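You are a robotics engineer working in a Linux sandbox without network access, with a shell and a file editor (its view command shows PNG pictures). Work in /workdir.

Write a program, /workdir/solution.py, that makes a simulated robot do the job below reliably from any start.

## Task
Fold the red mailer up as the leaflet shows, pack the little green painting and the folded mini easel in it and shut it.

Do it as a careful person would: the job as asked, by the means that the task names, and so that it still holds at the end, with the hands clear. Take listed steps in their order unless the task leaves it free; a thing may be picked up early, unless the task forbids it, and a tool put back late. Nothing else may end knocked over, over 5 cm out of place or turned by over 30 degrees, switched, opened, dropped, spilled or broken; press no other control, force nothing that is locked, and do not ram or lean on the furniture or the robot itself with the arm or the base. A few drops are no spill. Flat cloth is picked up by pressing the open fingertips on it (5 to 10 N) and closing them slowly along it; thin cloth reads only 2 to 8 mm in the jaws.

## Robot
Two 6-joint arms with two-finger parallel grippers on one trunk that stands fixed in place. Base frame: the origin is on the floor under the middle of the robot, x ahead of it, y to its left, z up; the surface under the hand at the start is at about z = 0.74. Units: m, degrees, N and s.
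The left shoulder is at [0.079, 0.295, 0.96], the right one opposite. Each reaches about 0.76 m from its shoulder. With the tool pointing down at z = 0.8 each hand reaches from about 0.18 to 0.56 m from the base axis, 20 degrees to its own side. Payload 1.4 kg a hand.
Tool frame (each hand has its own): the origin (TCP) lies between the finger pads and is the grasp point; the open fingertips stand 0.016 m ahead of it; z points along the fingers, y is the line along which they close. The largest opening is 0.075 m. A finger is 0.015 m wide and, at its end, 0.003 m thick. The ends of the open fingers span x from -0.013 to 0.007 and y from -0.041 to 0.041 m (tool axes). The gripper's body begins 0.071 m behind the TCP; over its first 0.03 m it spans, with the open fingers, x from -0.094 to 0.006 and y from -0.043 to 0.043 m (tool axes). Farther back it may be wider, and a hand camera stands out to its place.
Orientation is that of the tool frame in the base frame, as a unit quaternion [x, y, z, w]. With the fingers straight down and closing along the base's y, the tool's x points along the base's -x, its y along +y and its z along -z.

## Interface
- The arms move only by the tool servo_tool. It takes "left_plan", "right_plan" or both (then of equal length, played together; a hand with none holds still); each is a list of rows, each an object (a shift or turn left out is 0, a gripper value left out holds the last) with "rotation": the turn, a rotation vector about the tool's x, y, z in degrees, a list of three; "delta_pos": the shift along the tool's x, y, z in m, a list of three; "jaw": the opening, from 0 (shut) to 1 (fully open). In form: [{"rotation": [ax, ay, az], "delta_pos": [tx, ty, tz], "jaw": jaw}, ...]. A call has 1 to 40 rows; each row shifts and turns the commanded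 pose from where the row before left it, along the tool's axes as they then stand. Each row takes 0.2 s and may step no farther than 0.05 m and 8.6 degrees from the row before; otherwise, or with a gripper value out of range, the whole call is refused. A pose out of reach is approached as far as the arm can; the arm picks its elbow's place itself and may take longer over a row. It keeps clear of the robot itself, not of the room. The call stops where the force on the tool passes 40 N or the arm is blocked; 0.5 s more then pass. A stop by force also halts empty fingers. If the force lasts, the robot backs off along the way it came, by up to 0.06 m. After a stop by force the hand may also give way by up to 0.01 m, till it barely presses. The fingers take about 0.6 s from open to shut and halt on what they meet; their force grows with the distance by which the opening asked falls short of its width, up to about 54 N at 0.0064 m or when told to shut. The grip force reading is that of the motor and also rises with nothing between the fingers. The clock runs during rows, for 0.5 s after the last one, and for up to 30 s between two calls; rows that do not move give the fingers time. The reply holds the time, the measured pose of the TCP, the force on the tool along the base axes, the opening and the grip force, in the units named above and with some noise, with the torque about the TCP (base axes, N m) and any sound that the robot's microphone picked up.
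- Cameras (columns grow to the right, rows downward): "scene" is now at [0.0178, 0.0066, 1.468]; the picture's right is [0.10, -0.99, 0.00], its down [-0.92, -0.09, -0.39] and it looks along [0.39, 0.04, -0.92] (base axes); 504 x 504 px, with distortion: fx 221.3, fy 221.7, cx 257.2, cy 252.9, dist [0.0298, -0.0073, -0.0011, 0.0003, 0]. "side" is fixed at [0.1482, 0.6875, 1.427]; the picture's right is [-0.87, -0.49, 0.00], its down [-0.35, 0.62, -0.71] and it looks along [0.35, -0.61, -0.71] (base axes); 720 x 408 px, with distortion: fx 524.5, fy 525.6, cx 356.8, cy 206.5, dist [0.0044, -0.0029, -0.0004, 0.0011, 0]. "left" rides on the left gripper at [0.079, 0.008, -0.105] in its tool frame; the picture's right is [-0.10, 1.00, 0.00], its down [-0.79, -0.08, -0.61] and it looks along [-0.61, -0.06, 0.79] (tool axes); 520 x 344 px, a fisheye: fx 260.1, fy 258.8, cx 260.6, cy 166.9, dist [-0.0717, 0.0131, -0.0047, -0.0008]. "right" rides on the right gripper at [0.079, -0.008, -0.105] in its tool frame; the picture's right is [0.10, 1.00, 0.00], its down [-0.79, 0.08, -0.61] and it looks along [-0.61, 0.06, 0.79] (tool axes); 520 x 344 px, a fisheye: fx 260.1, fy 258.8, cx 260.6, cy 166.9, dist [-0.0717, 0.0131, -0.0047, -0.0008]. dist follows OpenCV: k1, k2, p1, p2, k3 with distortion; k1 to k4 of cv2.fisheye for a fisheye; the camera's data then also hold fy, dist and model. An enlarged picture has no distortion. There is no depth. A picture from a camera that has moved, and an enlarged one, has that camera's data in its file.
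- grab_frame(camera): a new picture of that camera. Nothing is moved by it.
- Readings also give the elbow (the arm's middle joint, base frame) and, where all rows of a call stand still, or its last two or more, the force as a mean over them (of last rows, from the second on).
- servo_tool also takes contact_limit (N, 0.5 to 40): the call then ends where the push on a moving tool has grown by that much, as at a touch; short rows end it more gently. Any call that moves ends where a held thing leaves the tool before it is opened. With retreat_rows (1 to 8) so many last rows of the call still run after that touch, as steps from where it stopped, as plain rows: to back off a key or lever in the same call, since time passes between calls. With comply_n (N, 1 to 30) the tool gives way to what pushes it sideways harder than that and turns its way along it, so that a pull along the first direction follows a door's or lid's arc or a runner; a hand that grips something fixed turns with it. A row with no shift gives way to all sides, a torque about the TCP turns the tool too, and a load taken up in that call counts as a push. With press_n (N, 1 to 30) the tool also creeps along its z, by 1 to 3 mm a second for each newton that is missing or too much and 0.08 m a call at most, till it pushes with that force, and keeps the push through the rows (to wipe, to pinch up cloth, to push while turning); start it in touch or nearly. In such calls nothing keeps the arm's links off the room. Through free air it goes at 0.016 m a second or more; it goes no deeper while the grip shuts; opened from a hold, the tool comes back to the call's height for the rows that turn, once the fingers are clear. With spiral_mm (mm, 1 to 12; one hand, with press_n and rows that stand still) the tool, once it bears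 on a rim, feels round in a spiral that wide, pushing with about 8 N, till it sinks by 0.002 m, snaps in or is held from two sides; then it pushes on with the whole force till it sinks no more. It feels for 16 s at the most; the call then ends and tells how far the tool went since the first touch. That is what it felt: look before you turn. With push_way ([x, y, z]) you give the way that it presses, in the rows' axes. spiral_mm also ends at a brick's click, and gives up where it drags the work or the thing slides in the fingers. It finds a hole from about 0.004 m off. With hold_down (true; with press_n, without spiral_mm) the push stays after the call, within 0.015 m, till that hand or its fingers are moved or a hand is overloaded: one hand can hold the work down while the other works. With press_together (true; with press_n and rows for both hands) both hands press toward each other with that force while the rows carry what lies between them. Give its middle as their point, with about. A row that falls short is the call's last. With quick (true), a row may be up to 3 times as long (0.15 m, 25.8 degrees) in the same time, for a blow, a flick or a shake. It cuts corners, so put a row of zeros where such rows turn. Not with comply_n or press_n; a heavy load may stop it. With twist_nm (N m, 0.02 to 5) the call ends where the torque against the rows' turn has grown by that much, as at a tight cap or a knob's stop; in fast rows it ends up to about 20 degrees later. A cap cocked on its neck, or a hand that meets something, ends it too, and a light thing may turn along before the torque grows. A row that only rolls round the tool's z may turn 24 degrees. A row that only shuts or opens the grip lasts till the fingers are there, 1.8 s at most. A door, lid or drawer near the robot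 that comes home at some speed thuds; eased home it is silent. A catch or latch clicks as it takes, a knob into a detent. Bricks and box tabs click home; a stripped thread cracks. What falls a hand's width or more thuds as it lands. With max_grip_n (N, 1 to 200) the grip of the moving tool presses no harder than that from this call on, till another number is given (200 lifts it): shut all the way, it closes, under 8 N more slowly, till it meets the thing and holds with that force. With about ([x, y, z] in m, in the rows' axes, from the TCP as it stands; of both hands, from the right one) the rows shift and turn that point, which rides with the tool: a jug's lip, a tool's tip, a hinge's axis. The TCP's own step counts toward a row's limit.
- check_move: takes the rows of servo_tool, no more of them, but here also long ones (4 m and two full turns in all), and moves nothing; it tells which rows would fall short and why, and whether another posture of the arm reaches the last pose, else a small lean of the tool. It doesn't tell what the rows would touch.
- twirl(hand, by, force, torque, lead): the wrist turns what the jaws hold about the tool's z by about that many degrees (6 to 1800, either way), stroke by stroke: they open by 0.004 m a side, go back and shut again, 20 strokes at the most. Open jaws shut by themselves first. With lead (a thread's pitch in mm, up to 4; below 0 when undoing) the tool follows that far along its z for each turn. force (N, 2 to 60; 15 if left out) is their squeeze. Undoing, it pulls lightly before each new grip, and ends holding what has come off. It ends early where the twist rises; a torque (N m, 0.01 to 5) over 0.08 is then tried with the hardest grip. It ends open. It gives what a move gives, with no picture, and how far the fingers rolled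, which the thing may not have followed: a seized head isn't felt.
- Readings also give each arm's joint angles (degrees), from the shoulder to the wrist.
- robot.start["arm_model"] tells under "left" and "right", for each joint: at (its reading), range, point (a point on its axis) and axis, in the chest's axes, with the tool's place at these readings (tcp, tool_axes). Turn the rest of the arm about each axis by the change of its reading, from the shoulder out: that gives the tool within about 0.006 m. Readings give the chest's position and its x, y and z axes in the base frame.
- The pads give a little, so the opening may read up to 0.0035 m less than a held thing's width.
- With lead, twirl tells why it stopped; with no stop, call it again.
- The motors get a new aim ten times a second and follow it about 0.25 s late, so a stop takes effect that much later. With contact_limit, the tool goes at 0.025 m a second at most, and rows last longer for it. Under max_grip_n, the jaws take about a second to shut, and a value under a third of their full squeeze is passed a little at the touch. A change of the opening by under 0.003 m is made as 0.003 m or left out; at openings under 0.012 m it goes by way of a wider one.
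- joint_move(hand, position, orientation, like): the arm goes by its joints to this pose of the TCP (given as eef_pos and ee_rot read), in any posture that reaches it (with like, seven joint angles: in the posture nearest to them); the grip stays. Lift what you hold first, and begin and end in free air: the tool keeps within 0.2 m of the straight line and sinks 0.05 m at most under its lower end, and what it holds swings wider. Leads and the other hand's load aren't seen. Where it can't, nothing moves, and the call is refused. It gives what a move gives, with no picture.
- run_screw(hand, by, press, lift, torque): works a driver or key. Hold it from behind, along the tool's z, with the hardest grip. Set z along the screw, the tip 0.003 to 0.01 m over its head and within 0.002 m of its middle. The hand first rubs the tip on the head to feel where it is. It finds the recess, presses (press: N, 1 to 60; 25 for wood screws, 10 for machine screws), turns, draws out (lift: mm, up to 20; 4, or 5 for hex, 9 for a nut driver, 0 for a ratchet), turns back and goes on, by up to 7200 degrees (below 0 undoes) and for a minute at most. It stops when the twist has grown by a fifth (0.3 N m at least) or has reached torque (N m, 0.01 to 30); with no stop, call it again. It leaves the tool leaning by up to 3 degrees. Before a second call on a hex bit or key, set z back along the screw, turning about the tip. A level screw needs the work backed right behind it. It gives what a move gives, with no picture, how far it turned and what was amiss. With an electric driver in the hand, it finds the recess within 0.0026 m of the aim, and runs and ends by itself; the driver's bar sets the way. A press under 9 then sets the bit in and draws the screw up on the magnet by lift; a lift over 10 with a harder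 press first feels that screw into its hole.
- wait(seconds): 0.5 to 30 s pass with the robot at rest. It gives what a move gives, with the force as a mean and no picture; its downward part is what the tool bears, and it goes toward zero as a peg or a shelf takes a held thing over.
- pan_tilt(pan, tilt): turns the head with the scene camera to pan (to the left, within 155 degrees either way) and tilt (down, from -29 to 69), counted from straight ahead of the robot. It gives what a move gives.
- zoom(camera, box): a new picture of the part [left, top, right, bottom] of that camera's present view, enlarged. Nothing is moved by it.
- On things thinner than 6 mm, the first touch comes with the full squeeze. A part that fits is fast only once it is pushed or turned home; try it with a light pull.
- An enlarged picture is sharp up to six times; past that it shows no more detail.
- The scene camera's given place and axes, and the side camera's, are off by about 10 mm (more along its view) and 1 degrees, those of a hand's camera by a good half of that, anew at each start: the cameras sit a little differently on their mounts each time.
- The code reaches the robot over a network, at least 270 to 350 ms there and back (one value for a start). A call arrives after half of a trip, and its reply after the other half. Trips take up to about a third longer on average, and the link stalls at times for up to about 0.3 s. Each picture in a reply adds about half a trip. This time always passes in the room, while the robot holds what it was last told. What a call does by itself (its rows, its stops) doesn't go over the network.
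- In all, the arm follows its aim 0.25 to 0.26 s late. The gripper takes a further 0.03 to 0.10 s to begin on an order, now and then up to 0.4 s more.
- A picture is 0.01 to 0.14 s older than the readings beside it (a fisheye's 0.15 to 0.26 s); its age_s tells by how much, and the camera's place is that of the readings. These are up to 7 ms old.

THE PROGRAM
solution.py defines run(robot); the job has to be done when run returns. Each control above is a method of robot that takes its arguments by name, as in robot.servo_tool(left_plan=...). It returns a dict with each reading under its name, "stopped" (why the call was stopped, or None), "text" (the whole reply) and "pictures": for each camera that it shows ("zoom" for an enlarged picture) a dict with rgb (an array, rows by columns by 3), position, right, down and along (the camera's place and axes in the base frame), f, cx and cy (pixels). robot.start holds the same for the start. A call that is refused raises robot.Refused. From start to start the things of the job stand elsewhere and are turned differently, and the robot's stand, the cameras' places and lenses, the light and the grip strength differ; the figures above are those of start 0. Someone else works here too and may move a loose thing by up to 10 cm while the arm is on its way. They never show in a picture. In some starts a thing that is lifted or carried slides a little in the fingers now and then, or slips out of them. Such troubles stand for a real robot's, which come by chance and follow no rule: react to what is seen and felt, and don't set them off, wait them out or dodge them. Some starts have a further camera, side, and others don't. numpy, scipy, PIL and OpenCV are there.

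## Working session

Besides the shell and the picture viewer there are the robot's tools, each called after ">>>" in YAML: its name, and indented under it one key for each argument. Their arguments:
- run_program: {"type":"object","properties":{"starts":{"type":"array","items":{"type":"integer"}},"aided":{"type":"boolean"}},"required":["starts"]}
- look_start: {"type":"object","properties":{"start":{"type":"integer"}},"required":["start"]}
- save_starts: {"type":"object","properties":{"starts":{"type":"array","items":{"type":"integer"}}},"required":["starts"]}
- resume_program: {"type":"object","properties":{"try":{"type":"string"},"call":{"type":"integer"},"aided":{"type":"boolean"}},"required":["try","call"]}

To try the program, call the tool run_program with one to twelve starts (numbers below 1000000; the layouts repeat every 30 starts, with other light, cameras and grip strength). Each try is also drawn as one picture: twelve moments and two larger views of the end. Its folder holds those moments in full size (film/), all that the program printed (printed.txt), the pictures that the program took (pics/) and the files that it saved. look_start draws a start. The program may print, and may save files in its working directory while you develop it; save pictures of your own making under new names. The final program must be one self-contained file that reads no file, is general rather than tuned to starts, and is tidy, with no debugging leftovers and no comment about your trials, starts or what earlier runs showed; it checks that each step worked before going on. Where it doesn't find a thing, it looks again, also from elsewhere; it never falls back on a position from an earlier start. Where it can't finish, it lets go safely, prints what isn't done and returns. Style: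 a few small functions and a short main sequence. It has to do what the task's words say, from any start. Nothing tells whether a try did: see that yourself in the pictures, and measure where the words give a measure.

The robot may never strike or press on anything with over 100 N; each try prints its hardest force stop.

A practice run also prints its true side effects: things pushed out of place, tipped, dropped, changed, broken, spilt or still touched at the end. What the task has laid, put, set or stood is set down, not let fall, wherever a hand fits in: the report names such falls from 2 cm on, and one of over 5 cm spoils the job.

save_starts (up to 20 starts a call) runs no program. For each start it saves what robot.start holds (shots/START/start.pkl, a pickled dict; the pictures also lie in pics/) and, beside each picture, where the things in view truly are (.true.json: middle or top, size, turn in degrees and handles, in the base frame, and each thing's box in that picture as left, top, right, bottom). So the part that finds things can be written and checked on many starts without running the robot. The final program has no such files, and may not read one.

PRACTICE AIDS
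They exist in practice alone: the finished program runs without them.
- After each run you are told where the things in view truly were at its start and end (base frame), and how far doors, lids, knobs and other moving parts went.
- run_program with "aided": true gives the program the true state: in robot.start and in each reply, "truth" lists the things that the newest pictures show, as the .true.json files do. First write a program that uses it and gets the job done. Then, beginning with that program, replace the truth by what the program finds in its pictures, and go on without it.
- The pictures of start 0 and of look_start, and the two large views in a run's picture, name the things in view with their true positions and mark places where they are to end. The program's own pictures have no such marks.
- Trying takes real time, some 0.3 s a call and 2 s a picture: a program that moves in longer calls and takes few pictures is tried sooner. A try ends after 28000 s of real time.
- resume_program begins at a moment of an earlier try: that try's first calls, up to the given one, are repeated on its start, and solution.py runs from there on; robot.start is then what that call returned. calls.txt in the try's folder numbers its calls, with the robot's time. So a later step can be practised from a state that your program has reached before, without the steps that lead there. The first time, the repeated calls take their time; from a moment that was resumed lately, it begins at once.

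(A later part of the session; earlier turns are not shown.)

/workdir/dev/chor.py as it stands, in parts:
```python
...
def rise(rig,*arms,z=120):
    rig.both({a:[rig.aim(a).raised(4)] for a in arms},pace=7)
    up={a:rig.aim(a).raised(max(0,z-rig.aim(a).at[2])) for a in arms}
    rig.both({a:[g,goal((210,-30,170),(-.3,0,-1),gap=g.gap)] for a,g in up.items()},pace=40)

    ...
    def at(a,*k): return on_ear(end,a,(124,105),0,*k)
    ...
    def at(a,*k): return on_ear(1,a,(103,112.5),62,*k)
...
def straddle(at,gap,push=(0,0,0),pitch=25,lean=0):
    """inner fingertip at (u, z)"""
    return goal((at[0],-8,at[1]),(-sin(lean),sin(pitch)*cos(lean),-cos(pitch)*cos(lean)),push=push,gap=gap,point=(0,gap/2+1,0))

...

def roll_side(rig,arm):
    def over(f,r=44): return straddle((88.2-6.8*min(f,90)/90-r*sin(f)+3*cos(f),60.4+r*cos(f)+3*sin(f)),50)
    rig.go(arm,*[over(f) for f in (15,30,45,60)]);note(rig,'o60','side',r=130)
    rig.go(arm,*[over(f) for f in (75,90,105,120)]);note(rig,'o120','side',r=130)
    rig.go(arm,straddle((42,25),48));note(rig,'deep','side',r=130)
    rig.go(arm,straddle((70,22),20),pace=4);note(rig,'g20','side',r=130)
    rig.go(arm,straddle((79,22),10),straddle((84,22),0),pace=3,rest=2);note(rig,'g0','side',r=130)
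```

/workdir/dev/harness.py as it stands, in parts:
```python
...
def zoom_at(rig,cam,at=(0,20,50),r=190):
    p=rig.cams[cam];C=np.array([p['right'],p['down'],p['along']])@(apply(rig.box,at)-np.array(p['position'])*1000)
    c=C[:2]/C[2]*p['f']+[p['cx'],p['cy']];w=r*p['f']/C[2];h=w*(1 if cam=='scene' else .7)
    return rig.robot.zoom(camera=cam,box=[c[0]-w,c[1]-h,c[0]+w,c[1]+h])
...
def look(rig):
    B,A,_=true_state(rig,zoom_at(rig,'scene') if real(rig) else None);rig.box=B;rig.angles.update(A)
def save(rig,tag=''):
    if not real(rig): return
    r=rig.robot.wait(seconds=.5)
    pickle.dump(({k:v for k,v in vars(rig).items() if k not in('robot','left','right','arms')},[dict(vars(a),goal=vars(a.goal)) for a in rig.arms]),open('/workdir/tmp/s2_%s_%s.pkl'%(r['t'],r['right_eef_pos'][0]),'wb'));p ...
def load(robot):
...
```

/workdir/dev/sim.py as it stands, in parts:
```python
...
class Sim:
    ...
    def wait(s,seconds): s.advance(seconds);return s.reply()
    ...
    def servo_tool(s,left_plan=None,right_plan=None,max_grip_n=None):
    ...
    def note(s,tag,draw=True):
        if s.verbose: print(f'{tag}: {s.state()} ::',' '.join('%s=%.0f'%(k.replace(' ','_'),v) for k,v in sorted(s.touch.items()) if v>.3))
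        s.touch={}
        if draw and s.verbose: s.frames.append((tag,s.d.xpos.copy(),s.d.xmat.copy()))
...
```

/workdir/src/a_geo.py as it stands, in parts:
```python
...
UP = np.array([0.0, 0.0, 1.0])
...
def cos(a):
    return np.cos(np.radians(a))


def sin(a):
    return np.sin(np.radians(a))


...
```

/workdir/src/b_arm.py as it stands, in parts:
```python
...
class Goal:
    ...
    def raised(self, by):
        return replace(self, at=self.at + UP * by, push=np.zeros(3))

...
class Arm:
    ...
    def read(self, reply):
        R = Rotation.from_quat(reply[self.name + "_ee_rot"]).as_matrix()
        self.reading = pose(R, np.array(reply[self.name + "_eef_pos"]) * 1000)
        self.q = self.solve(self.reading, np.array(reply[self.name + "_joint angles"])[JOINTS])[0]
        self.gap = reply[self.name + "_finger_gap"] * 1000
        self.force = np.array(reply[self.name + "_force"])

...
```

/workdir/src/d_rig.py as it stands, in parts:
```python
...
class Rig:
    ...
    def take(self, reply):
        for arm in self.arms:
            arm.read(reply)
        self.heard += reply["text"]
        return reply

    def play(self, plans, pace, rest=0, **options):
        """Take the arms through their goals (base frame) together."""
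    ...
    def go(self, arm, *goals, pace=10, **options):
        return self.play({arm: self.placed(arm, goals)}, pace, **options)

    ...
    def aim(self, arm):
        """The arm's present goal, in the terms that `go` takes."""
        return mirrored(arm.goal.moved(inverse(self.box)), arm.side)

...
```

>>> resume_program:
  try: "037_start14"
  call: 149
  aided: true

```text
start 14: the program ran to its end; ended at 393 s after 31 calls; force stops 0; side effects: mailer right side is still touched; mailer right inner is still touched; mailer left back ear is still touched; picture: runs/038_start14/film.png
truly, at the start (base frame, m): red mailer middle [0.397, 0.016, 0.741], turned -98.0 degrees; little green painting middle [0.405, -0.271, 0.748], turned 179.0 degrees; red mailer inside top [0.401, 0.016, 0.743], turned -98.0 degrees; folded mini easel middle [0.51, -0.235, 0.749], turned -61.0 degrees; drain hopper middle [0.335, 0.54, 0.765], turned -90.0 degrees; red mailer right inner wall middle [0.37, -0.165, 0.741], turned to 0.0 degrees (shut 90.0, open 0.0); catch beaker middle [0.335, 0.315, 0.775], turned -90.0 degrees; red mailer right wall top middle [0.375, -0.133, 0.741], turned to 0.0 degrees (shut 90.0, open 0.0); thumb nut middle [0.431, 0.315, 0.757], turned -90.0 degrees; red mailer right outer wall middle [0.38, -0.1, 0.741], turned to -0.0 degrees (shut 90.0, open 0.0); thumb nut middle [0.483, 0.315, 0.757], turned -90.0 degrees; spacer tube middle [0.529, 0.315, 0.787], turned -90.0 degrees; red mailer right back ear middle [0.465, -0.104, 0.741], turned to 0.0 degrees (shut 90.0, open 0.0); red mailer right front ear middle [0.297, -0.08, 0.741], turned to -0.0 degrees (shut 90.0, open 0.0); peg board middle [0.505, 0.315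, 0.753], turned -90.0 degrees; spacer tube middle [0.579, 0.315, 0.787], turned -90.0 degrees
truly, at the end (base frame, m): red mailer middle [0.398, 0.016, 0.741], turned -97.0 degrees; little green painting middle [0.405, -0.271, 0.748], turned 179.0 degrees; red mailer inside top [0.402, 0.015, 0.743], turned -97.0 degrees; folded mini easel middle [0.51, -0.235, 0.749], turned -61.0 degrees; red mailer right inner wall middle [0.389, -0.057, 0.773], turned to 79.1 degrees (shut 90.0, open 0.0); red mailer right outer wall middle [0.388, -0.072, 0.771], turned to 89.9 degrees (shut 90.0, open 0.0); red mailer right front ear middle [0.353, -0.064, 0.772], turned to 91.5 degrees (shut 90.0, open 0.0); red mailer right wall top middle [0.388, -0.068, 0.801], turned to 85.1 degrees (shut 90.0, open 0.0); red mailer left back ear middle [0.442, 0.096, 0.771], turned to 90.8 degrees (shut 90.0, open 0.0); red mailer right back ear middle [0.421, -0.072, 0.771], turned to 91.9 degrees (shut 90.0, open 0.0); red mailer left front ear middle [0.373, 0.102, 0.772], turned to 95.4 degrees (shut 90.0, open 0.0); red mailer left outer wall middle [0.412, 0.133, 0.742], turned to 0.6 degrees (shut 90.0, open 0.0); red mailer left lid wing middle [0.475, 0.106, 0.856], turned to -1.4 degrees (shut 90.0, open 0.0); red mailer front wall middle [0.339, 0.023, 0.77], turned to 83.2 degrees (shut 90.0, open 0.0); red mailer back wall middle [0.456, 0.009, 0.771], turned to 86.0 degrees (shut 90.0, open 0.0); red mailer left wall top middle [0.416, 0.166, 0.742], turned to 2.7 degrees (shut 90.0, open 0.0)
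truly, parts that move: red mailer right inner wall turns from 90 (shut) to 0 (open) degrees: 0 at the start, 0 to 79.1 on the way, 79.1 at the end; red mailer right wall top turns from 90 (shut) to 0 (open) degrees: 0 at the start, -0.1 to 98.7 on the way, 85.1 at the end; red mailer right outer wall turns from 90 (shut) to 0 (open) degrees: -0 at the start, -0 to 90.6 on the way, 89.9 at the end; red mailer right back ear turns from 90 (shut) to 0 (open) degrees: 0 at the start, 0 to 95.4 on the way, 91.9 at the end; red mailer right front ear turns from 90 (shut) to 0 (open) degrees: -0 at the start, -0 to 94.8 on the way, 91.5 at the end; red mailer left inner wall turns from 90 (shut) to 0 (open) degrees: 9.4 at the start, 9.4 to 9.5 on the way, 9.5 at the end; red mailer left wall top turns from 90 (shut) to 0 (open) degrees: 2.6 at the start, 2.6 to 2.7 on the way, 2.7 at the end; red mailer left front ear turns from 90 (shut) to 0 (open) degrees: 95.2 at the start, 95.1 to 96.2 on the way, 95.4 at the end
over | box 0 0 y0 t0 | front=88 back=35 rfe=95 rbe=95 rt=2 lfe=95 lbe=96 lt=3 | R[ 0 -1 -1] f[ 0  0 11] g2.5 L[ 0 -3 -2] f[0 0 1] g62.3
drag | box -1 -0 y0 t0 | front=89 back=82 rfe=95 rbe=95 lfe=95 lbe=94 lt=3 li=10 | R[ 0 -2 -1] f[ 0 -1 12] g2.5 L[ 2  8 -1] f[ 2  3 10] g62.5
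press | box -1 -0 y0 t0 | front=89 back=90 lid=-2 rfe=95 rbe=95 lfe=96 lbe=92 lw=-2 lt=3 li=10 | R[ 0 -2 -1] f[-1  0 10] g2.5 L[ 3  2 -5] f[-1  3 17] g62.1
SAVED hold_ears 356.2
loose | box 0 0 y0 t0 | front=89 back=90 lid=-2 rfe=95 rbe=95 lfe=96 lbe=92 lw=-2 lt=3 li=10 | R[-1 -1  0] f[ 2 -2  0] g12.5 L[ 3  1 -5] f[-1  2 18] g62.1
left | box 0 0 y0 t0 | front=89 back=90 lid=-2 rbe=95 lfe=96 lbe=92 lw=-2 lt=3 li=10 | R[ 0  2 -1] f[ 1 -3 -1] g12.5 L[ 3  1 -5] f[-1  2 17] g62.1
SAVED let_go_front 369.2
under | box 0 -1 y0 t0 | front=89 back=90 lid=-2 rt=6 ri=16 lfe=96 lbe=92 lw=-2 lt=3 li=10 | R[ 3 -2 -2] f[ 2  1 -1] g0.0 L[ 3  1 -6] f[ 0  1 17] g62.1
up | box 0 -1 y0 t0 | front=89 back=91 rfe=95 ro=72 rt=14 ri=28 lfe=96 lbe=91 lw=-2 lt=3 | R[0 0 0] f[ 2 -2  1] g49.9 L[ 3  1 -5] f[-2  2 17] g62.1
SAVED raise_side 381.5
o60 | box 0 0 y0 t0 | back=91 rfe=95 rbe=95 ro=91 rt=31 ri=35 lfe=96 lbe=91 lw=-2 lt=3 | R[6 2 0] f[ 4 -3  1] g49.8 L[ 3  1 -5] f[-2  1 16] g62.1
o120 | box 0 0 y0 t0 | front=89 back=91 rfe=95 rbe=95 ro=90 rt=89 ri=32 lfe=96 lbe=91 lw=-2 lt=3 | R[2 2 0] f[ 0 -1  3] g50.0 L[ 3  1 -5] f[ 0  1 17] g62.1
deep | box 0 0 y0 t0 | front=89 back=91 rfe=95 rbe=95 ro=90 rt=99 ri=36 lfe=96 lbe=91 lw=-2 lt=3 | R[0 2 0] f[-1  0  3] g47.1 L[ 3  1 -5] f[-1  2 17] g62.1
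FAILED stopped in row 4 (right hand): the held thing left the tool; the commanded pose is now the measured one
```

```bash
cd /workdir; ./sv 038; cat > dev/f2.py <<'E'
def run(robot):
    rig=load(robot);L,R=rig.left,rig.right;look(rig)
    def pr(t): print(t,*['%s read %s cmd-read %s f %s'%(a.name,a.reading[:3,3],a.command[:3,3]-a.reading[:3,3],a.force) for a in rig.arms])
    g=L.goal;pr('before')
    try: roll_side(rig,R)
    except Failed as e:
        print(rig.heard[-900:]);pr('stop');rig.take(robot.wait(seconds=.5));pr('later')
        rig.play({L:[g]},20);pr('restored');note(rig,'restored')
    for k in range(3):
        try: rig.go(R,straddle((79,22),10),straddle((84,22),0),pace=3,rest=2);note(rig,'g0','side right',r=130);break
        except Failed as e: print(e);rig.play({L:[g]},20)
    print(rig.heard[-700:])
    rig.go(R,straddle((73,22),22),pace=5,rest=2);note(rig,'open');rig.go(R,straddle((73,80),22));rise(rig,R,L);note(rig,'free','scene side');save(rig,'one')
E
sed -i 's/;note(rig,.o60.,.side.,r=130)//; s/;note(rig,.o120.,.side.,r=130)//' dev/chor.py; ./mk2 dev/f2.py
```

```text
/workdir/runs/038_start14
hold_ears:157 let_go_front:165 raise_side:172 
```

>>> resume_program:
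  try: "038_start14"
  call: 172
  aided: true

```text
start 14: the program crashed; ended at 395 s after 8 calls; force stops 0; side effects: mailer left back ear is still touched; mailer right side is still touched; mailer right inner is still touched; picture: runs/039_start14/film.png
truly, at the start (base frame, m): red mailer middle [0.397, 0.016, 0.741], turned -98.0 degrees; little green painting middle [0.405, -0.271, 0.748], turned 179.0 degrees; red mailer inside top [0.401, 0.016, 0.743], turned -98.0 degrees; folded mini easel middle [0.51, -0.235, 0.749], turned -61.0 degrees; drain hopper middle [0.335, 0.54, 0.765], turned -90.0 degrees; red mailer right inner wall middle [0.37, -0.165, 0.741], turned to 0.0 degrees (shut 90.0, open 0.0); catch beaker middle [0.335, 0.315, 0.775], turned -90.0 degrees; red mailer right wall top middle [0.375, -0.133, 0.741], turned to 0.0 degrees (shut 90.0, open 0.0); thumb nut middle [0.431, 0.315, 0.757], turned -90.0 degrees; red mailer right outer wall middle [0.38, -0.1, 0.741], turned to -0.0 degrees (shut 90.0, open 0.0); thumb nut middle [0.483, 0.315, 0.757], turned -90.0 degrees; spacer tube middle [0.529, 0.315, 0.787], turned -90.0 degrees; red mailer right back ear middle [0.465, -0.104, 0.741], turned to 0.0 degrees (shut 90.0, open 0.0); red mailer right front ear middle [0.297, -0.08, 0.741], turned to -0.0 degrees (shut 90.0, open 0.0); peg board middle [0.505, 0.315, 0.753], turned -90.0 degrees; spacer tube middle [0.579, 0.315, 0.787], turned -90.0 degrees
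truly, at the end (base frame, m): red mailer middle [0.398, 0.016, 0.742], turned -97.0 degrees; little green painting middle [0.405, -0.271, 0.748], turned 179.0 degrees; red mailer inside top [0.402, 0.015, 0.743], turned -97.0 degrees; folded mini easel middle [0.51, -0.235, 0.749], turned -61.0 degrees; red mailer right inner wall middle [0.389, -0.059, 0.774], turned to 85.9 degrees (shut 90.0, open 0.0); red mailer right outer wall middle [0.388, -0.072, 0.771], turned to 88.9 degrees (shut 90.0, open 0.0); red mailer right front ear middle [0.353, -0.065, 0.773], turned to 89.3 degrees (shut 90.0, open 0.0); red mailer right wall top middle [0.388, -0.069, 0.801], turned to 79.9 degrees (shut 90.0, open 0.0); red mailer left back ear middle [0.443, 0.096, 0.773], turned to 91.1 degrees (shut 90.0, open 0.0); red mailer right back ear middle [0.423, -0.073, 0.773], turned to 89.3 degrees (shut 90.0, open 0.0); red mailer left front ear middle [0.372, 0.102, 0.773], turned to 95.0 degrees (shut 90.0, open 0.0); red mailer left outer wall middle [0.412, 0.133, 0.742], turned to 0.5 degrees (shut 90.0, open 0.0); red mailer left lid wing middle [0.48, 0.106, 0.855], turned to -1.4 degrees (shut 90.0, open 0.0); red mailer front wall middle [0.338, 0.023, 0.77], turned to 82.5 degrees (shut 90.0, open 0.0); red mailer back wall middle [0.458, 0.009, 0.771], turned to 82.8 degrees (shut 90.0, open 0.0); red mailer left wall top middle [0.416, 0.166, 0.742], turned to 2.7 degrees (shut 90.0, open 0.0)
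truly, parts that move: red mailer right inner wall turns from 90 (shut) to 0 (open) degrees: 0 at the start, 0 to 85.9 on the way, 85.9 at the end; red mailer right wall top turns from 90 (shut) to 0 (open) degrees: 0 at the start, 0 to 98.6 on the way, 79.9 at the end; red mailer right outer wall turns from 90 (shut) to 0 (open) degrees: -0 at the start, -0 to 90.6 on the way, 88.9 at the end; red mailer right back ear turns from 90 (shut) to 0 (open) degrees: 0 at the start, 0 to 95.3 on the way, 89.3 at the end; red mailer right front ear turns from 90 (shut) to 0 (open) degrees: -0 at the start, -0 to 94.7 on the way, 89.3 at the end; red mailer front wall turns from 90 (shut) to 0 (open) degrees: 88.5 at the start, 82.4 to 88.8 on the way, 82.5 at the end; red mailer left front ear turns from 90 (shut) to 0 (open) degrees: 95.2 at the start, 95 to 96.2 on the way, 95 at the end; red mailer back wall turns from 90 (shut) to 0 (open) degrees: 34.7 at the start, 34.7 to 90.6 on the way, 82.8 at the end
bow: [0.2229, 0.2601, 1.178]
right_eef_pos: [0.3731, -0.0533, 0.7845]
right_ee_rot: [0.104, 0.969, 0.035, 0.223]
right_force: [-0.3, 0.4, 1.8]
right_moment: [0.04, 0.02, -0.03]
right_finger_gap: 0.0198
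right_grip_force: 0.8
right_joint angles: [40.0, 29.3, 0.0, 116.4, 13.1, 105.5, 49.4]
right_elbow: [0.1739, -0.2041, 1.19]
right joints allow a turn about the tool's z of: [60.0, -170.0]
chest position: [0.0001, 0.0001, 0.96]
chest axes: [[1.0, 0.0, 0.0], [0.0, 1.0, 0.0], [0.0, 0.0, 1.0]]
head pan, tilt: [-15.2, 58.1]
stopped in row 4 (right hand): the held thing left the tool; the commanded pose is now the measured one
stop right read [373.1 -53.3 784.5] cmd-read [0. 0. 0.] f [-0.3  0.4  1.8] left read [414.   86.7 803.3] cmd-read [0. 0. 0.] f [ 1.5 -0.7  2.7]
later right read [373.1 -53.3 784.5] cmd-read [0. 0. 0.] f [-0.5 -0.4  0.1] left read [414.5  86.5 803.6] cmd-read [-0.5  0.2 -0.3] f [ 1.4 -0.7  2.2]
Traceback (most recent call last):
  File "solution.py", line 465, in run
    try: roll_side(rig,R)
         ~~~~~~~~~^^^^^^^
  File "solution.py", line 459, in roll_side
    rig.go(arm,straddle((70,22),20),pace=4);note(rig,'g20','side',r=130)
    ~~~~~~^^^^^^^^^^^^^^^^^^^^^^^^^^^^^^^^^
  File "solution.py", line 300, in go
    return self.play({arm: self.placed(arm, goals)}, pace, **options)
           ~~~~~~~~~^^^^^^^^^^^^^^^^^^^^^^^^^^^^^^^^^^^^^^^^^^^^^^^^^
  File "solution.py", line 327, in _p
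    n=len(s.heard);r=_play(s,*a,**k)
                     ~~~~~^^^^^^^^^^
  File "solution.py", line 294, in play
    raise Failed(reply["stopped"] or "a move fell short")
<run_path>.Failed: stopped in row 4 (right hand): the held thing left the tool; the commanded pose is now the measured one

During handling of the above exception, another exception occurred:

Traceback (most recent call last):
  File "solution.py", line 468, in run
    rig.play({L:[g]},20);pr('restored');note(rig,'restored')
    ~~~~~~~~^^^^^^^^^^^^
  File "solution.py", line 327, in _p
    n=len(s.heard);r=_play(s,*a,**k)
                     ~~~~~^^^^^^^^^^
  File "solution.py", line 294, in play
    raise Failed(reply["stopped"] or "a move fell short")
<run_path>.Failed: stopped in row 1 (right hand): the held thing left the tool; the commanded pose is now the measured one
```

```bash
cd /workdir; ./last 5 3 520
```

```text
160 360.2 s wait
165 369.2 s wait
172 381.5 s wait
179 393.3 s wait
```

View /workdir/tmp/a.png

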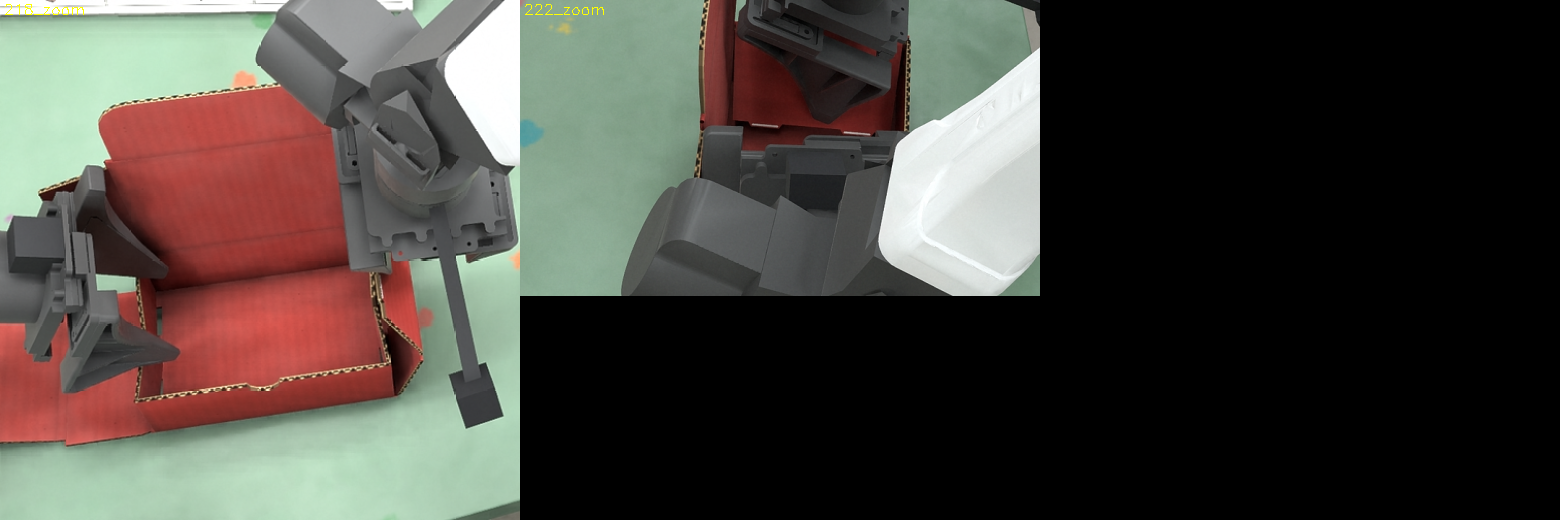

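```bash
cd /workdir; python3 - <<'E'
s=open('dev/chor.py').read()
a=s.index("    rig.go(arm,*[over(f) for f in (15,30,45,60)])")
s=s[:a]+'''    rig.go(arm,*[over(f) for f in range(15,121,15)],straddle((42,25),48),*[straddle((u,22),g) for u,g in ((50,41),(58,33),(66,25),(72,18),(77,12),(80,8),(84,0))],pace=12,rest=3);note(rig,'g0','right',r=130)
    rig.go(arm,straddle((73,22),22),rest=2);note(rig,'open');rig.go(arm,straddle((73,80),22));rise(rig,arm)

def let_go_ears(rig,arm):
    rise(rig,arm);note(rig,'free','scene side')
'''
open('dev/chor.py','w').write(s)
E
./st "(roll_side,R),(let_go_ears,L)"
```

```text
(no output)
```

>>> resume_program:
  try: "038_start14"
  call: 172
  aided: true

```text
start 14: the program ran to its end; ended at 409 s after 15 calls; force stops 0; side effects: none; picture: runs/040_start14/film.png
truly, at the start (base frame, m): red mailer middle [0.397, 0.016, 0.741], turned -98.0 degrees; little green painting middle [0.405, -0.271, 0.748], turned 179.0 degrees; red mailer inside top [0.401, 0.016, 0.743], turned -98.0 degrees; folded mini easel middle [0.51, -0.235, 0.749], turned -61.0 degrees; drain hopper middle [0.335, 0.54, 0.765], turned -90.0 degrees; red mailer right inner wall middle [0.37, -0.165, 0.741], turned to 0.0 degrees (shut 90.0, open 0.0); catch beaker middle [0.335, 0.315, 0.775], turned -90.0 degrees; red mailer right wall top middle [0.375, -0.133, 0.741], turned to 0.0 degrees (shut 90.0, open 0.0); thumb nut middle [0.431, 0.315, 0.757], turned -90.0 degrees; red mailer right outer wall middle [0.38, -0.1, 0.741], turned to -0.0 degrees (shut 90.0, open 0.0); thumb nut middle [0.483, 0.315, 0.757], turned -90.0 degrees; spacer tube middle [0.529, 0.315, 0.787], turned -90.0 degrees; red mailer right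 back ear middle [0.465, -0.104, 0.741], turned to 0.0 degrees (shut 90.0, open 0.0); red mailer right front ear middle [0.297, -0.08, 0.741], turned to -0.0 degrees (shut 90.0, open 0.0); peg board middle [0.505, 0.315, 0.753], turned -90.0 degrees; spacer tube middle [0.579, 0.315, 0.787], turned -90.0 degrees
truly, at the end (base frame, m): red mailer middle [0.396, 0.017, 0.741], turned -96.0 degrees; little green painting middle [0.405, -0.271, 0.748], turned 179.0 degrees; red mailer inside top [0.4, 0.016, 0.743], turned -96.0 degrees; folded mini easel middle [0.51, -0.235, 0.749], turned -61.0 degrees; red mailer right wall top middle [0.383, -0.109, 0.79], turned to 48.7 degrees (shut 90.0, open 0.0); red mailer right inner wall middle [0.386, -0.081, 0.804], turned to 59.5 degrees (shut 90.0, open 0.0); red mailer left inner wall middle [0.415, 0.198, 0.748], turned to 9.5 degrees (shut 90.0, open 0.0); catch beaker middle [0.335, 0.315, 0.775], turned -90.0 degrees; thumb nut middle [0.431, 0.315, 0.757], turned -90.0 degrees; red mailer left wall top middle [0.412, 0.167, 0.742], turned to 2.7 degrees (shut 90.0, open 0.0); red mailer right outer wall middle [0.385, -0.09, 0.764], turned to 49.9 degrees (shut 90.0, open 0.0); red mailer right front ear middle [0.332, -0.062, 0.779], turned to 89.5 degrees (shut 90.0, open 0.0); red mailer left front ear middle [0.35, 0.107, 0.779], turned to 89.9 degrees (shut 90.0, open 0.0); thumb nut middle [0.483, 0.315, 0.757], turned -90.0 degrees; red mailer left outer wall middle [0.409, 0.134, 0.742], turned to 0.3 degrees (shut 90.0, open 0.0); red mailer left back ear middle [0.462, 0.097, 0.779], turned to 85.2 degrees (shut 90.0, open 0.0)
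truly, parts that move: red mailer right inner wall turns from 90 (shut) to 0 (open) degrees: 0 at the start, 0 to 109.9 on the way, 59.5 at the end; red mailer right wall top turns from 90 (shut) to 0 (open) degrees: 0 at the start, 0 to 70.5 on the way, 48.7 at the end; red mailer right outer wall turns from 90 (shut) to 0 (open) degrees: -0 at the start, -0 to 90 on the way, 49.9 at the end; red mailer right back ear turns from 90 (shut) to 0 (open) degrees: 0 at the start, 0 to 89.6 on the way, 89.2 at the end; red mailer right front ear turns from 90 (shut) to 0 (open) degrees: -0 at the start, -0 to 94.7 on the way, 89.5 at the end; red mailer left back ear turns from 90 (shut) to 0 (open) degrees: 91.2 at the start, 85.2 to 96.4 on the way, 85.2 at the end; red mailer left front ear turns from 90 (shut) to 0 (open) degrees: 96 at the start, 89.9 to 99.4 on the way, 89.9 at the end; red mailer left outer wall turns from 90 (shut) to 0 (open) degrees: 0.6 at the start, 0.3 to 3.1 on the way, 0.3 at the end
g0 | box 0 0 y0 t0 | front=89 back=91 rfe=90 rbe=90 ro=90 rt=70 ri=110 lfe=96 lbe=92 lw=-2 lt=3 | R[-1  1  2] f[0 2 1] g8.4 L[ 3  1 -6] f[-1  1 18] g62.1
open | box 0 0 y0 t0 | front=89 back=91 rfe=90 rbe=90 ro=89 rt=70 ri=95 lfe=96 lbe=92 lw=-2 lt=3 | R[-3  2  2] f[-1  1  1] g22.2 L[ 3  1 -6] f[-1  1 17] g62.1
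SAVED roll_side 398.6
free | box -1 -2 y1 t0 | rfe=90 ro=50 rt=49 ri=60 lfe=90 lbe=85 lt=3 li=10 | R[0 0 1] f[0 0 0] g22.1 L[-2  3  0] f[ 0 -3  0] g62.3
SAVED let_go_ears 408.7
```

```bash
cd /workdir; ./last 4 2 640
```

```text
172 381.5 s wait
177 391.8 s wait
181 398.6 s wait
187 408.7 s wait
```

View /workdir/tmp/a.png

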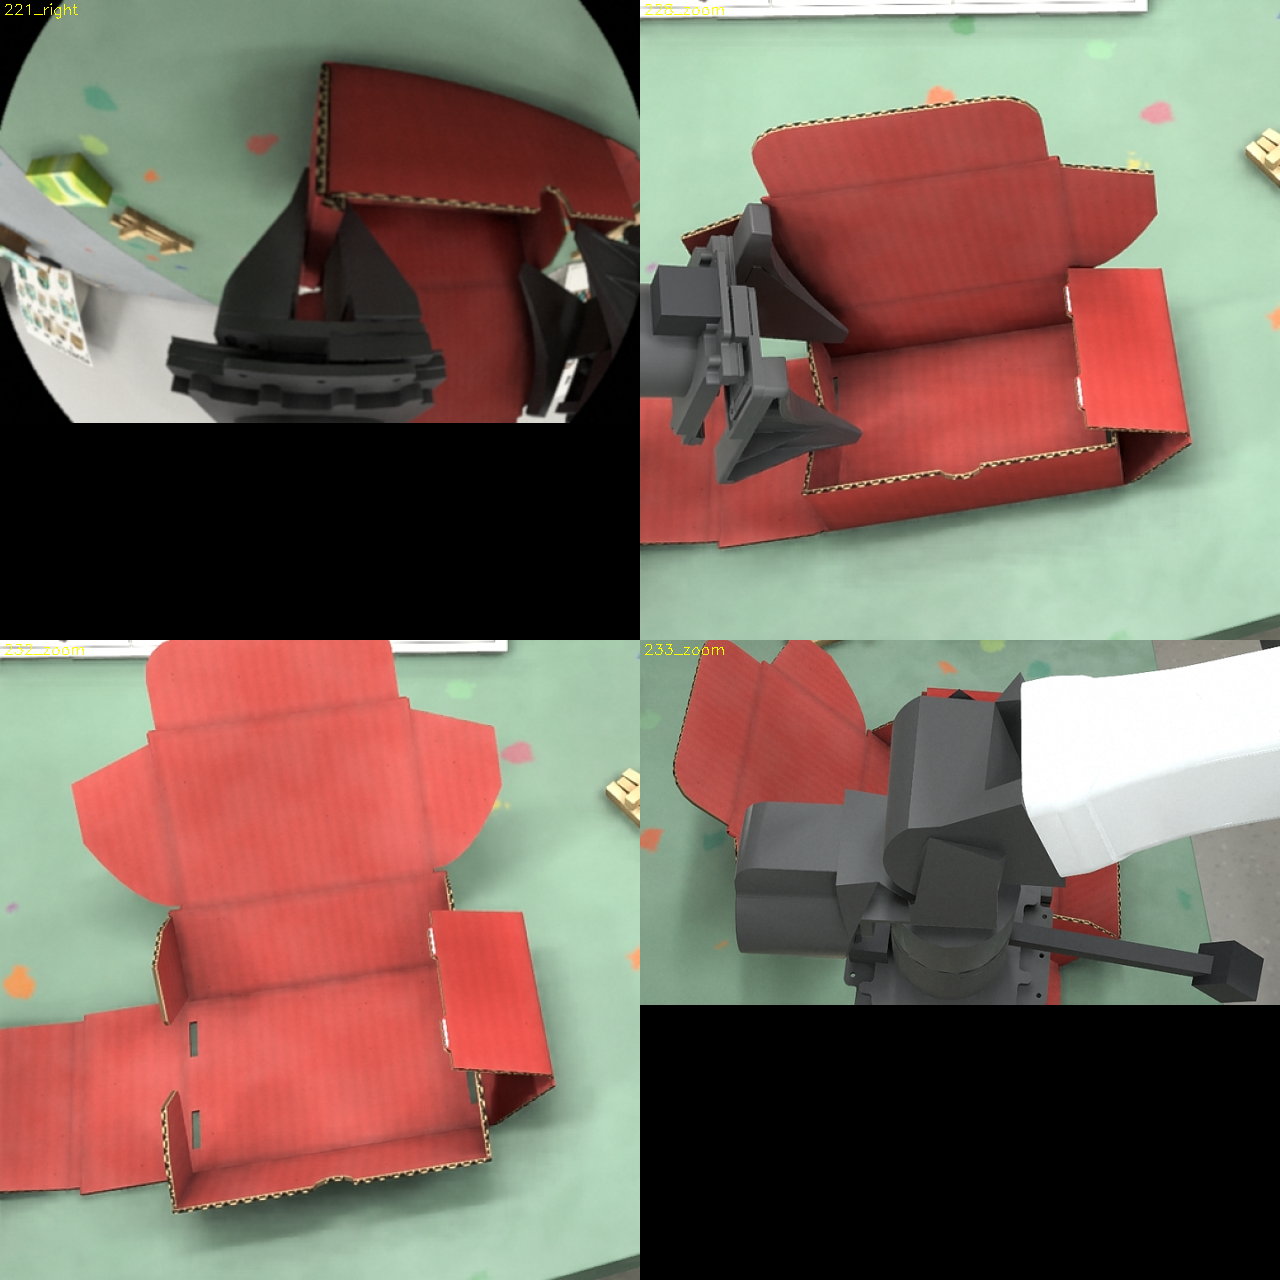

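```bash
cd /workdir; python3 - <<'E'
s=open('dev/chor.py').read()
a=s.index("def roll_side");b=s.index("def let_go_ears")
s=s[:a]+'''def roll_side(rig,arm):
    def over(f):
        r=np.interp(f,(0,45,90,180),(42,34,34,50));u=88.2-6.8*min(f,90)/90-r*sin(f)+3*cos(f)
        return straddle((u,60.4+r*cos(f)+3*sin(f)),50 if f<=90 else 90-u)
    rig.go(arm,*[over(f) for f in range(15,91,15)],*[over(f) for f in range(100,181,8)],straddle((79,8),9.5),pace=12,rest=3);note(rig,'g9')
    rig.go(arm,straddle((84,8),0),rest=2);note(rig,'g0','right',r=130)
    rig.go(arm,straddle((73,10),22),rest=2);note(rig,'open');rig.go(arm,straddle((73,80),22));rise(rig,arm)

'''+s[b:]
s=s.replace("note(rig,'free','scene side')","note(rig,'free','scene')")
open('dev/chor.py','w').write(s)
E
./st "(roll_side,R),(let_go_ears,L)"
```

```text
(no output)
```

>>> resume_program:
  try: "038_start14"
  call: 172
  aided: true

```text
start 14: the program ran to its end; ended at 388 s after 2 calls; force stops 0; side effects: mailer right side is still touched; mailer right inner is still touched; mailer left back ear is still touched; picture: runs/041_start14/film.png
truly, at the start (base frame, m): red mailer middle [0.397, 0.016, 0.741], turned -98.0 degrees; little green painting middle [0.405, -0.271, 0.748], turned 179.0 degrees; red mailer inside top [0.401, 0.016, 0.743], turned -98.0 degrees; folded mini easel middle [0.51, -0.235, 0.749], turned -61.0 degrees; drain hopper middle [0.335, 0.54, 0.765], turned -90.0 degrees; red mailer right inner wall middle [0.37, -0.165, 0.741], turned to 0.0 degrees (shut 90.0, open 0.0); catch beaker middle [0.335, 0.315, 0.775], turned -90.0 degrees; red mailer right wall top middle [0.375, -0.133, 0.741], turned to 0.0 degrees (shut 90.0, open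 0.0); thumb nut middle [0.431, 0.315, 0.757], turned -90.0 degrees; red mailer right outer wall middle [0.38, -0.1, 0.741], turned to -0.0 degrees (shut 90.0, open 0.0); thumb nut middle [0.483, 0.315, 0.757], turned -90.0 degrees; spacer tube middle [0.529, 0.315, 0.787], turned -90.0 degrees; red mailer right back ear middle [0.465, -0.104, 0.741], turned to 0.0 degrees (shut 90.0, open 0.0); red mailer right front ear middle [0.297, -0.08, 0.741], turned to -0.0 degrees (shut 90.0, open 0.0); peg board middle [0.505, 0.315, 0.753], turned -90.0 degrees; spacer tube middle [0.579, 0.315, 0.787], turned -90.0 degrees
truly, at the end (base frame, m): red mailer middle [0.398, 0.015, 0.742], turned -96.0 degrees; little green painting middle [0.405, -0.271, 0.748], turned 179.0 degrees; red mailer inside top [0.402, 0.015, 0.743], turned -96.0 degrees; folded mini easel middle [0.51, -0.235, 0.749], turned -61.0 degrees; red mailer right outer wall middle [0.389, -0.073, 0.771], turned to 89.8 degrees (shut 90.0, open 0.0); red mailer right inner wall middle [0.389, -0.066, 0.773], turned to 102.4 degrees (shut 90.0, open 0.0); red mailer right front ear middle [0.354, -0.065, 0.773], turned to 90.0 degrees (shut 90.0, open 0.0); red mailer right wall top middle [0.389, -0.069, 0.801], turned to 77.7 degrees (shut 90.0, open 0.0); red mailer left back ear middle [0.441, 0.096, 0.771], turned to 90.8 degrees (shut 90.0, open 0.0); red mailer right back ear middle [0.422, -0.073, 0.771], turned to 89.5 degrees (shut 90.0, open 0.0); red mailer left front ear middle [0.372, 0.102, 0.773], turned to 94.6 degrees (shut 90.0, open 0.0); red mailer left outer wall middle [0.411, 0.133, 0.742], turned to 0.4 degrees (shut 90.0, open 0.0); red mailer left lid wing middle [0.474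, 0.106, 0.856], turned to -1.5 degrees (shut 90.0, open 0.0); red mailer back wall middle [0.456, 0.009, 0.771], turned to 86.2 degrees (shut 90.0, open 0.0); red mailer front wall middle [0.338, 0.022, 0.77], turned to 82.6 degrees (shut 90.0, open 0.0); red mailer left wall top middle [0.415, 0.165, 0.742], turned to 2.7 degrees (shut 90.0, open 0.0)
truly, parts that move: red mailer right inner wall turns from 90 (shut) to 0 (open) degrees: 0 at the start, 0 to 102.4 on the way, 102.4 at the end; red mailer right wall top turns from 90 (shut) to 0 (open) degrees: 0 at the start, 0 to 77.7 on the way, 77.7 at the end; red mailer right outer wall turns from 90 (shut) to 0 (open) degrees: -0 at the start, -0 to 89.8 on the way, 89.8 at the end; red mailer right back ear turns from 90 (shut) to 0 (open) degrees: 0 at the start, 0 to 89.5 on the way, 89.5 at the end; red mailer right front ear turns from 90 (shut) to 0 (open) degrees: -0 at the start, -0 to 94.7 on the way, 90 at the end; red mailer left back ear turns from 90 (shut) to 0 (open) degrees: 91.2 at the start, 90.1 to 91.2 on the way, 90.8 at the end; red mailer left front ear turns from 90 (shut) to 0 (open) degrees: 96 at the start, 94.6 to 96 on the way, 94.6 at the end; red mailer left outer wall turns from 90 (shut) to 0 (open) degrees: 0.6 at the start, 0.4 to 0.6 on the way, 0.4 at the end
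FAILED stopped in row 22 (right hand): the held thing left the tool; the commanded pose is now the measured one
```

```bash
cd /workdir; cat > dev/f2.py <<'E'
def jaw(rig,arm,gap,**k):
    r=rig.take(rig.robot.servo_tool(**{arm.name+'_plan':[{'jaw':gap/75}]},**k));arm.goal=replace(arm.goal,gap=gap)
    print('   ',r['stopped'],r[arm.name+'_grip_force'],[l for l in r['text'].split('\n') if ':' not in l[:30] or 'click' in l])
def run(robot):
    rig=load(robot);L,R=rig.left,rig.right;look(rig)
    def over(f):
        r=np.interp(f,(0,45,90,180),(42,34,34,44));u=88.2-6.8*min(f,90)/90-r*sin(f)+3*cos(f)
        return straddle((u,60.4+r*cos(f)+3*sin(f)),50 if f<=90 else 90-u)
    def go(*g,**k):
        gl=L.goal
        try: rig.go(R,*g,**k)
        except Failed as e:
            print(e)
            try: rig.play({L:[gl]},20)
            except Failed as e: print(e)
    go(*[over(f) for f in range(15,91,15)],*[over(f) for f in range(100,161,10)],pace=12);note(rig,'160')
    for g in (20,16,12.5,0): jaw(rig,R,g,max_grip_n=12);note(rig,'g%d'%g)
    g=rig.aim(R);g.at[0]=85
    for P in (10,20,30): go(replace(g,push=-P*UP));note(rig,'P%d'%P)
    zoom_at(rig,'side',(80,0,10),60)
    go(g);jaw(rig,R,20,max_grip_n=200);note(rig,'open');zoom_at(rig,'side',(80,0,10),60)
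E
./mk2 dev/f2.py
```

```text
(no output)
```

>>> resume_program:
  try: "038_start14"
  call: 172
  aided: true

```text
start 14: the program ran to its end; ended at 411 s after 22 calls; force stops 0; side effects: mailer right side is still touched; mailer right inner is still touched; mailer left front ear is still touched; mailer left dust is still touched; mailer left back ear is still touched; picture: runs/042_start14/film.png
truly, at the start (base frame, m): red mailer middle [0.397, 0.016, 0.741], turned -98.0 degrees; little green painting middle [0.405, -0.271, 0.748], turned 179.0 degrees; red mailer inside top [0.401, 0.016, 0.743], turned -98.0 degrees; folded mini easel middle [0.51, -0.235, 0.749], turned -61.0 degrees; drain hopper middle [0.335, 0.54, 0.765], turned -90.0 degrees; red mailer right inner wall middle [0.37, -0.165, 0.741], turned to 0.0 degrees (shut 90.0, open 0.0); catch beaker middle [0.335, 0.315, 0.775], turned -90.0 degrees; red mailer right wall top middle [0.375, -0.133, 0.741], turned to 0.0 degrees (shut 90.0, open 0.0); thumb nut middle [0.431, 0.315, 0.757], turned -90.0 degrees; red mailer right outer wall middle [0.38, -0.1, 0.741], turned to -0.0 degrees (shut 90.0, open 0.0); thumb nut middle [0.483, 0.315, 0.757], turned -90.0 degrees; spacer tube middle [0.529, 0.315, 0.787], turned -90.0 degrees; red mailer right back ear middle [0.465, -0.104, 0.741], turned to 0.0 degrees (shut 90.0, open 0.0); red mailer right front ear middle [0.297, -0.08, 0.741], turned to -0.0 degrees (shut 90.0, open 0.0); peg board middle [0.505, 0.315, 0.753], turned -90.0 degrees; spacer tube middle [0.579, 0.315, 0.787], turned -90.0 degrees
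truly, at the end (base frame, m): red mailer middle [0.398, 0.016, 0.742], turned -97.0 degrees; little green painting middle [0.405, -0.271, 0.748], turned 179.0 degrees; red mailer inside top [0.402, 0.015, 0.744], turned -97.0 degrees; folded mini easel middle [0.51, -0.235, 0.749], turned -61.0 degrees; red mailer right inner wall middle [0.389, -0.057, 0.774], turned to 73.9 degrees (shut 90.0, open 0.0); red mailer right outer wall middle [0.388, -0.072, 0.773], turned to 88.9 degrees (shut 90.0, open 0.0); red mailer right front ear middle [0.356, -0.065, 0.772], turned to 89.7 degrees (shut 90.0, open 0.0); red mailer right wall top middle [0.388, -0.069, 0.802], turned to 89.7 degrees (shut 90.0, open 0.0); red mailer left back ear middle [0.439, 0.096, 0.769], turned to 90.4 degrees (shut 90.0, open 0.0); red mailer right back ear middle [0.419, -0.072, 0.771], turned to 89.5 degrees (shut 90.0, open 0.0); red mailer left front ear middle [0.376, 0.102, 0.77], turned to 95.6 degrees (shut 90.0, open 0.0); red mailer left outer wall middle [0.412, 0.133, 0.742], turned to 0.7 degrees (shut 90.0, open 0.0); red mailer left lid wing middle [0.468, 0.108, 0.856], turned to -1.6 degrees (shut 90.0, open 0.0); red mailer front wall middle [0.341, 0.023, 0.771], turned to 88.6 degrees (shut 90.0, open 0.0); red mailer back wall middle [0.454, 0.009, 0.772], turned to 90.6 degrees (shut 90.0, open 0.0); red mailer left wall top middle [0.416, 0.166, 0.742], turned to 2.7 degrees (shut 90.0, open 0.0)
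truly, parts that move: red mailer right inner wall turns from 90 (shut) to 0 (open) degrees: 0 at the start, 0 to 73.9 on the way, 73.9 at the end; red mailer right wall top turns from 90 (shut) to 0 (open) degrees: 0 at the start, 0 to 98.5 on the way, 89.7 at the end; red mailer right outer wall turns from 90 (shut) to 0 (open) degrees: -0 at the start, -0 to 90 on the way, 88.9 at the end; red mailer right back ear turns from 90 (shut) to 0 (open) degrees: 0 at the start, 0 to 93.2 on the way, 89.5 at the end; red mailer right front ear turns from 90 (shut) to 0 (open) degrees: -0 at the start, -0 to 94.7 on the way, 89.7 at the end; red mailer left back ear turns from 90 (shut) to 0 (open) degrees: 91.2 at the start, 90.4 to 91.2 on the way, 90.4 at the end; red mailer left front ear turns from 90 (shut) to 0 (open) degrees: 96 at the start, 95.5 to 96 on the way, 95.6 at the end; red mailer left outer wall turns from 90 (shut) to 0 (open) degrees: 0.6 at the start, 0.6 to 0.7 on the way, 0.7 at the end
160 | box 0 0 y0 t0 | front=89 back=91 rfe=92 rbe=93 ro=90 rt=98 ri=59 lfe=96 lbe=91 lw=-2 lt=3 | R[0 4 1] f[0 0 3] g25.7 L[ 3  2 -6] f[-1  1 18] g62.1
    None 12.5 ["right joints allow a turn about the tool's z of: [70.0, -170.0]"]
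g20 | box 0 0 y0 t0 | front=89 back=91 rfe=92 rbe=93 ro=90 rt=97 ri=63 lfe=96 lbe=91 lw=-2 lt=3 | R[1 4 0] f[ 0  0 10] g23.5 L[ 3  2 -6] f[-3  2 18] g62.1
    None 11.6 ["right joints allow a turn about the tool's z of: [70.0, -170.0]"]
g16 | box 0 0 y0 t0 | front=89 back=91 rfe=92 rbe=93 ro=90 rt=96 ri=64 lfe=96 lbe=91 lw=-2 lt=3 | R[1 4 0] f[ 1 -1  8] g23.4 L[ 3  2 -6] f[-1  2 17] g62.1
    None 11.3 ["right joints allow a turn about the tool's z of: [70.0, -170.0]"]
g12 | box 0 0 y0 t0 | front=89 back=91 rfe=92 rbe=93 ro=90 rt=96 ri=64 lfe=96 lbe=91 lw=-2 lt=3 | R[1 4 0] f[0 0 8] g23.2 L[ 3  2 -6] f[ 0  1 17] g62.1
    None 11.1 ["right joints allow a turn about the tool's z of: [70.0, -170.0]"]
g0 | box 0 0 y0 t0 | front=89 back=91 rfe=92 rbe=93 ro=90 rt=95 ri=65 lfe=96 lbe=91 lw=-2 lt=3 | R[1 4 0] f[ 0 -1  7] g23.2 L[ 3  2 -6] f[-1  2 17] g62.1
P10 | box 0 0 y0 t0 | front=89 back=91 rfe=90 rbe=90 ro=89 rt=93 ri=69 lfe=96 lbe=91 lw=-2 lt=3 | R[-4  3  0] f[-1  1 10] g21.7 L[ 3  1 -6] f[-1  1 18] g62.1
P20 | box 0 0 y0 t0 | front=89 back=91 rfe=90 rbe=90 ro=89 rt=93 ri=70 lfe=96 lbe=90 lw=-2 lt=3 | R[-3  1 -2] f[ 0 -2 15] g21.5 L[ 3  1 -6] f[-1  2 16] g62.1
P30 | box 0 0 y0 t0 | front=89 back=91 rfe=90 rbe=90 ro=89 rt=92 ri=70 lfe=96 lbe=90 lw=-2 lt=3 | R[-1 -2 -5] f[ 0  0 24] g21.6 L[ 3  1 -6] f[-1  2 17] g62.1
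    None 7.5 ["right joints allow a turn about the tool's z of: [70.0, -170.0]"]
open | box 0 0 y0 t0 | front=89 back=91 rfe=90 rbe=90 ro=89 rt=90 ri=74 lfe=96 lbe=90 lw=-2 lt=3 | R[-5  4  2] f[-1  1  0] g20.9 L[ 3  1 -6] f[ 0  0 19] g62.1
```

```bash
cd /workdir; ./last 2 2 640
```

```text
185 400.4 s wait
187 403.0 s wait
189 405.7 s wait
193 410.6 s wait
```

View /workdir/tmp/a.png

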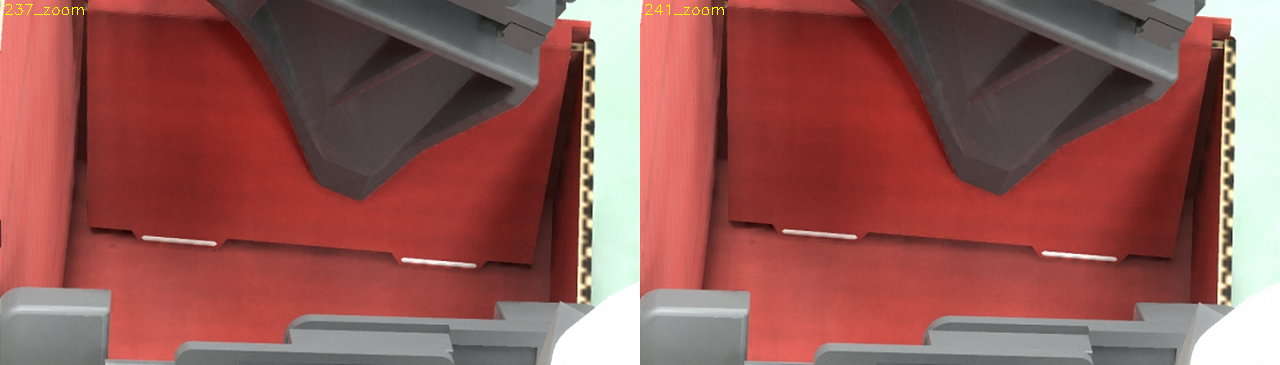

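```bash
cd /workdir; python3 - <<'E'
s=open('dev/f2.py').read()
a=s.index("    go(*[over(f)")
s=s[:a]+'''    go(*[over(f) for f in range(15,91,15)],*[over(f) for f in range(100,141,10)],straddle((70,28),20),straddle((84,28),0),pace=12,rest=4);note(rig,'shut');save(rig,'shut')
    jaw(rig,R,0,max_grip_n=10);note(rig,'light')
    g=rig.aim(R)
    for P in (10,20,30): go(replace(g,push=-P*UP));note(rig,'P%d'%P)
    zoom_at(rig,'side',(80,0,10),60)
    go(g.raised(-4));jaw(rig,R,20,max_grip_n=200);note(rig,'open');zoom_at(rig,'side',(80,0,10),60)
'''
open('dev/f2.py','w').write(s)
E
./mk2 dev/f2.py
```

```text
(no output)
```

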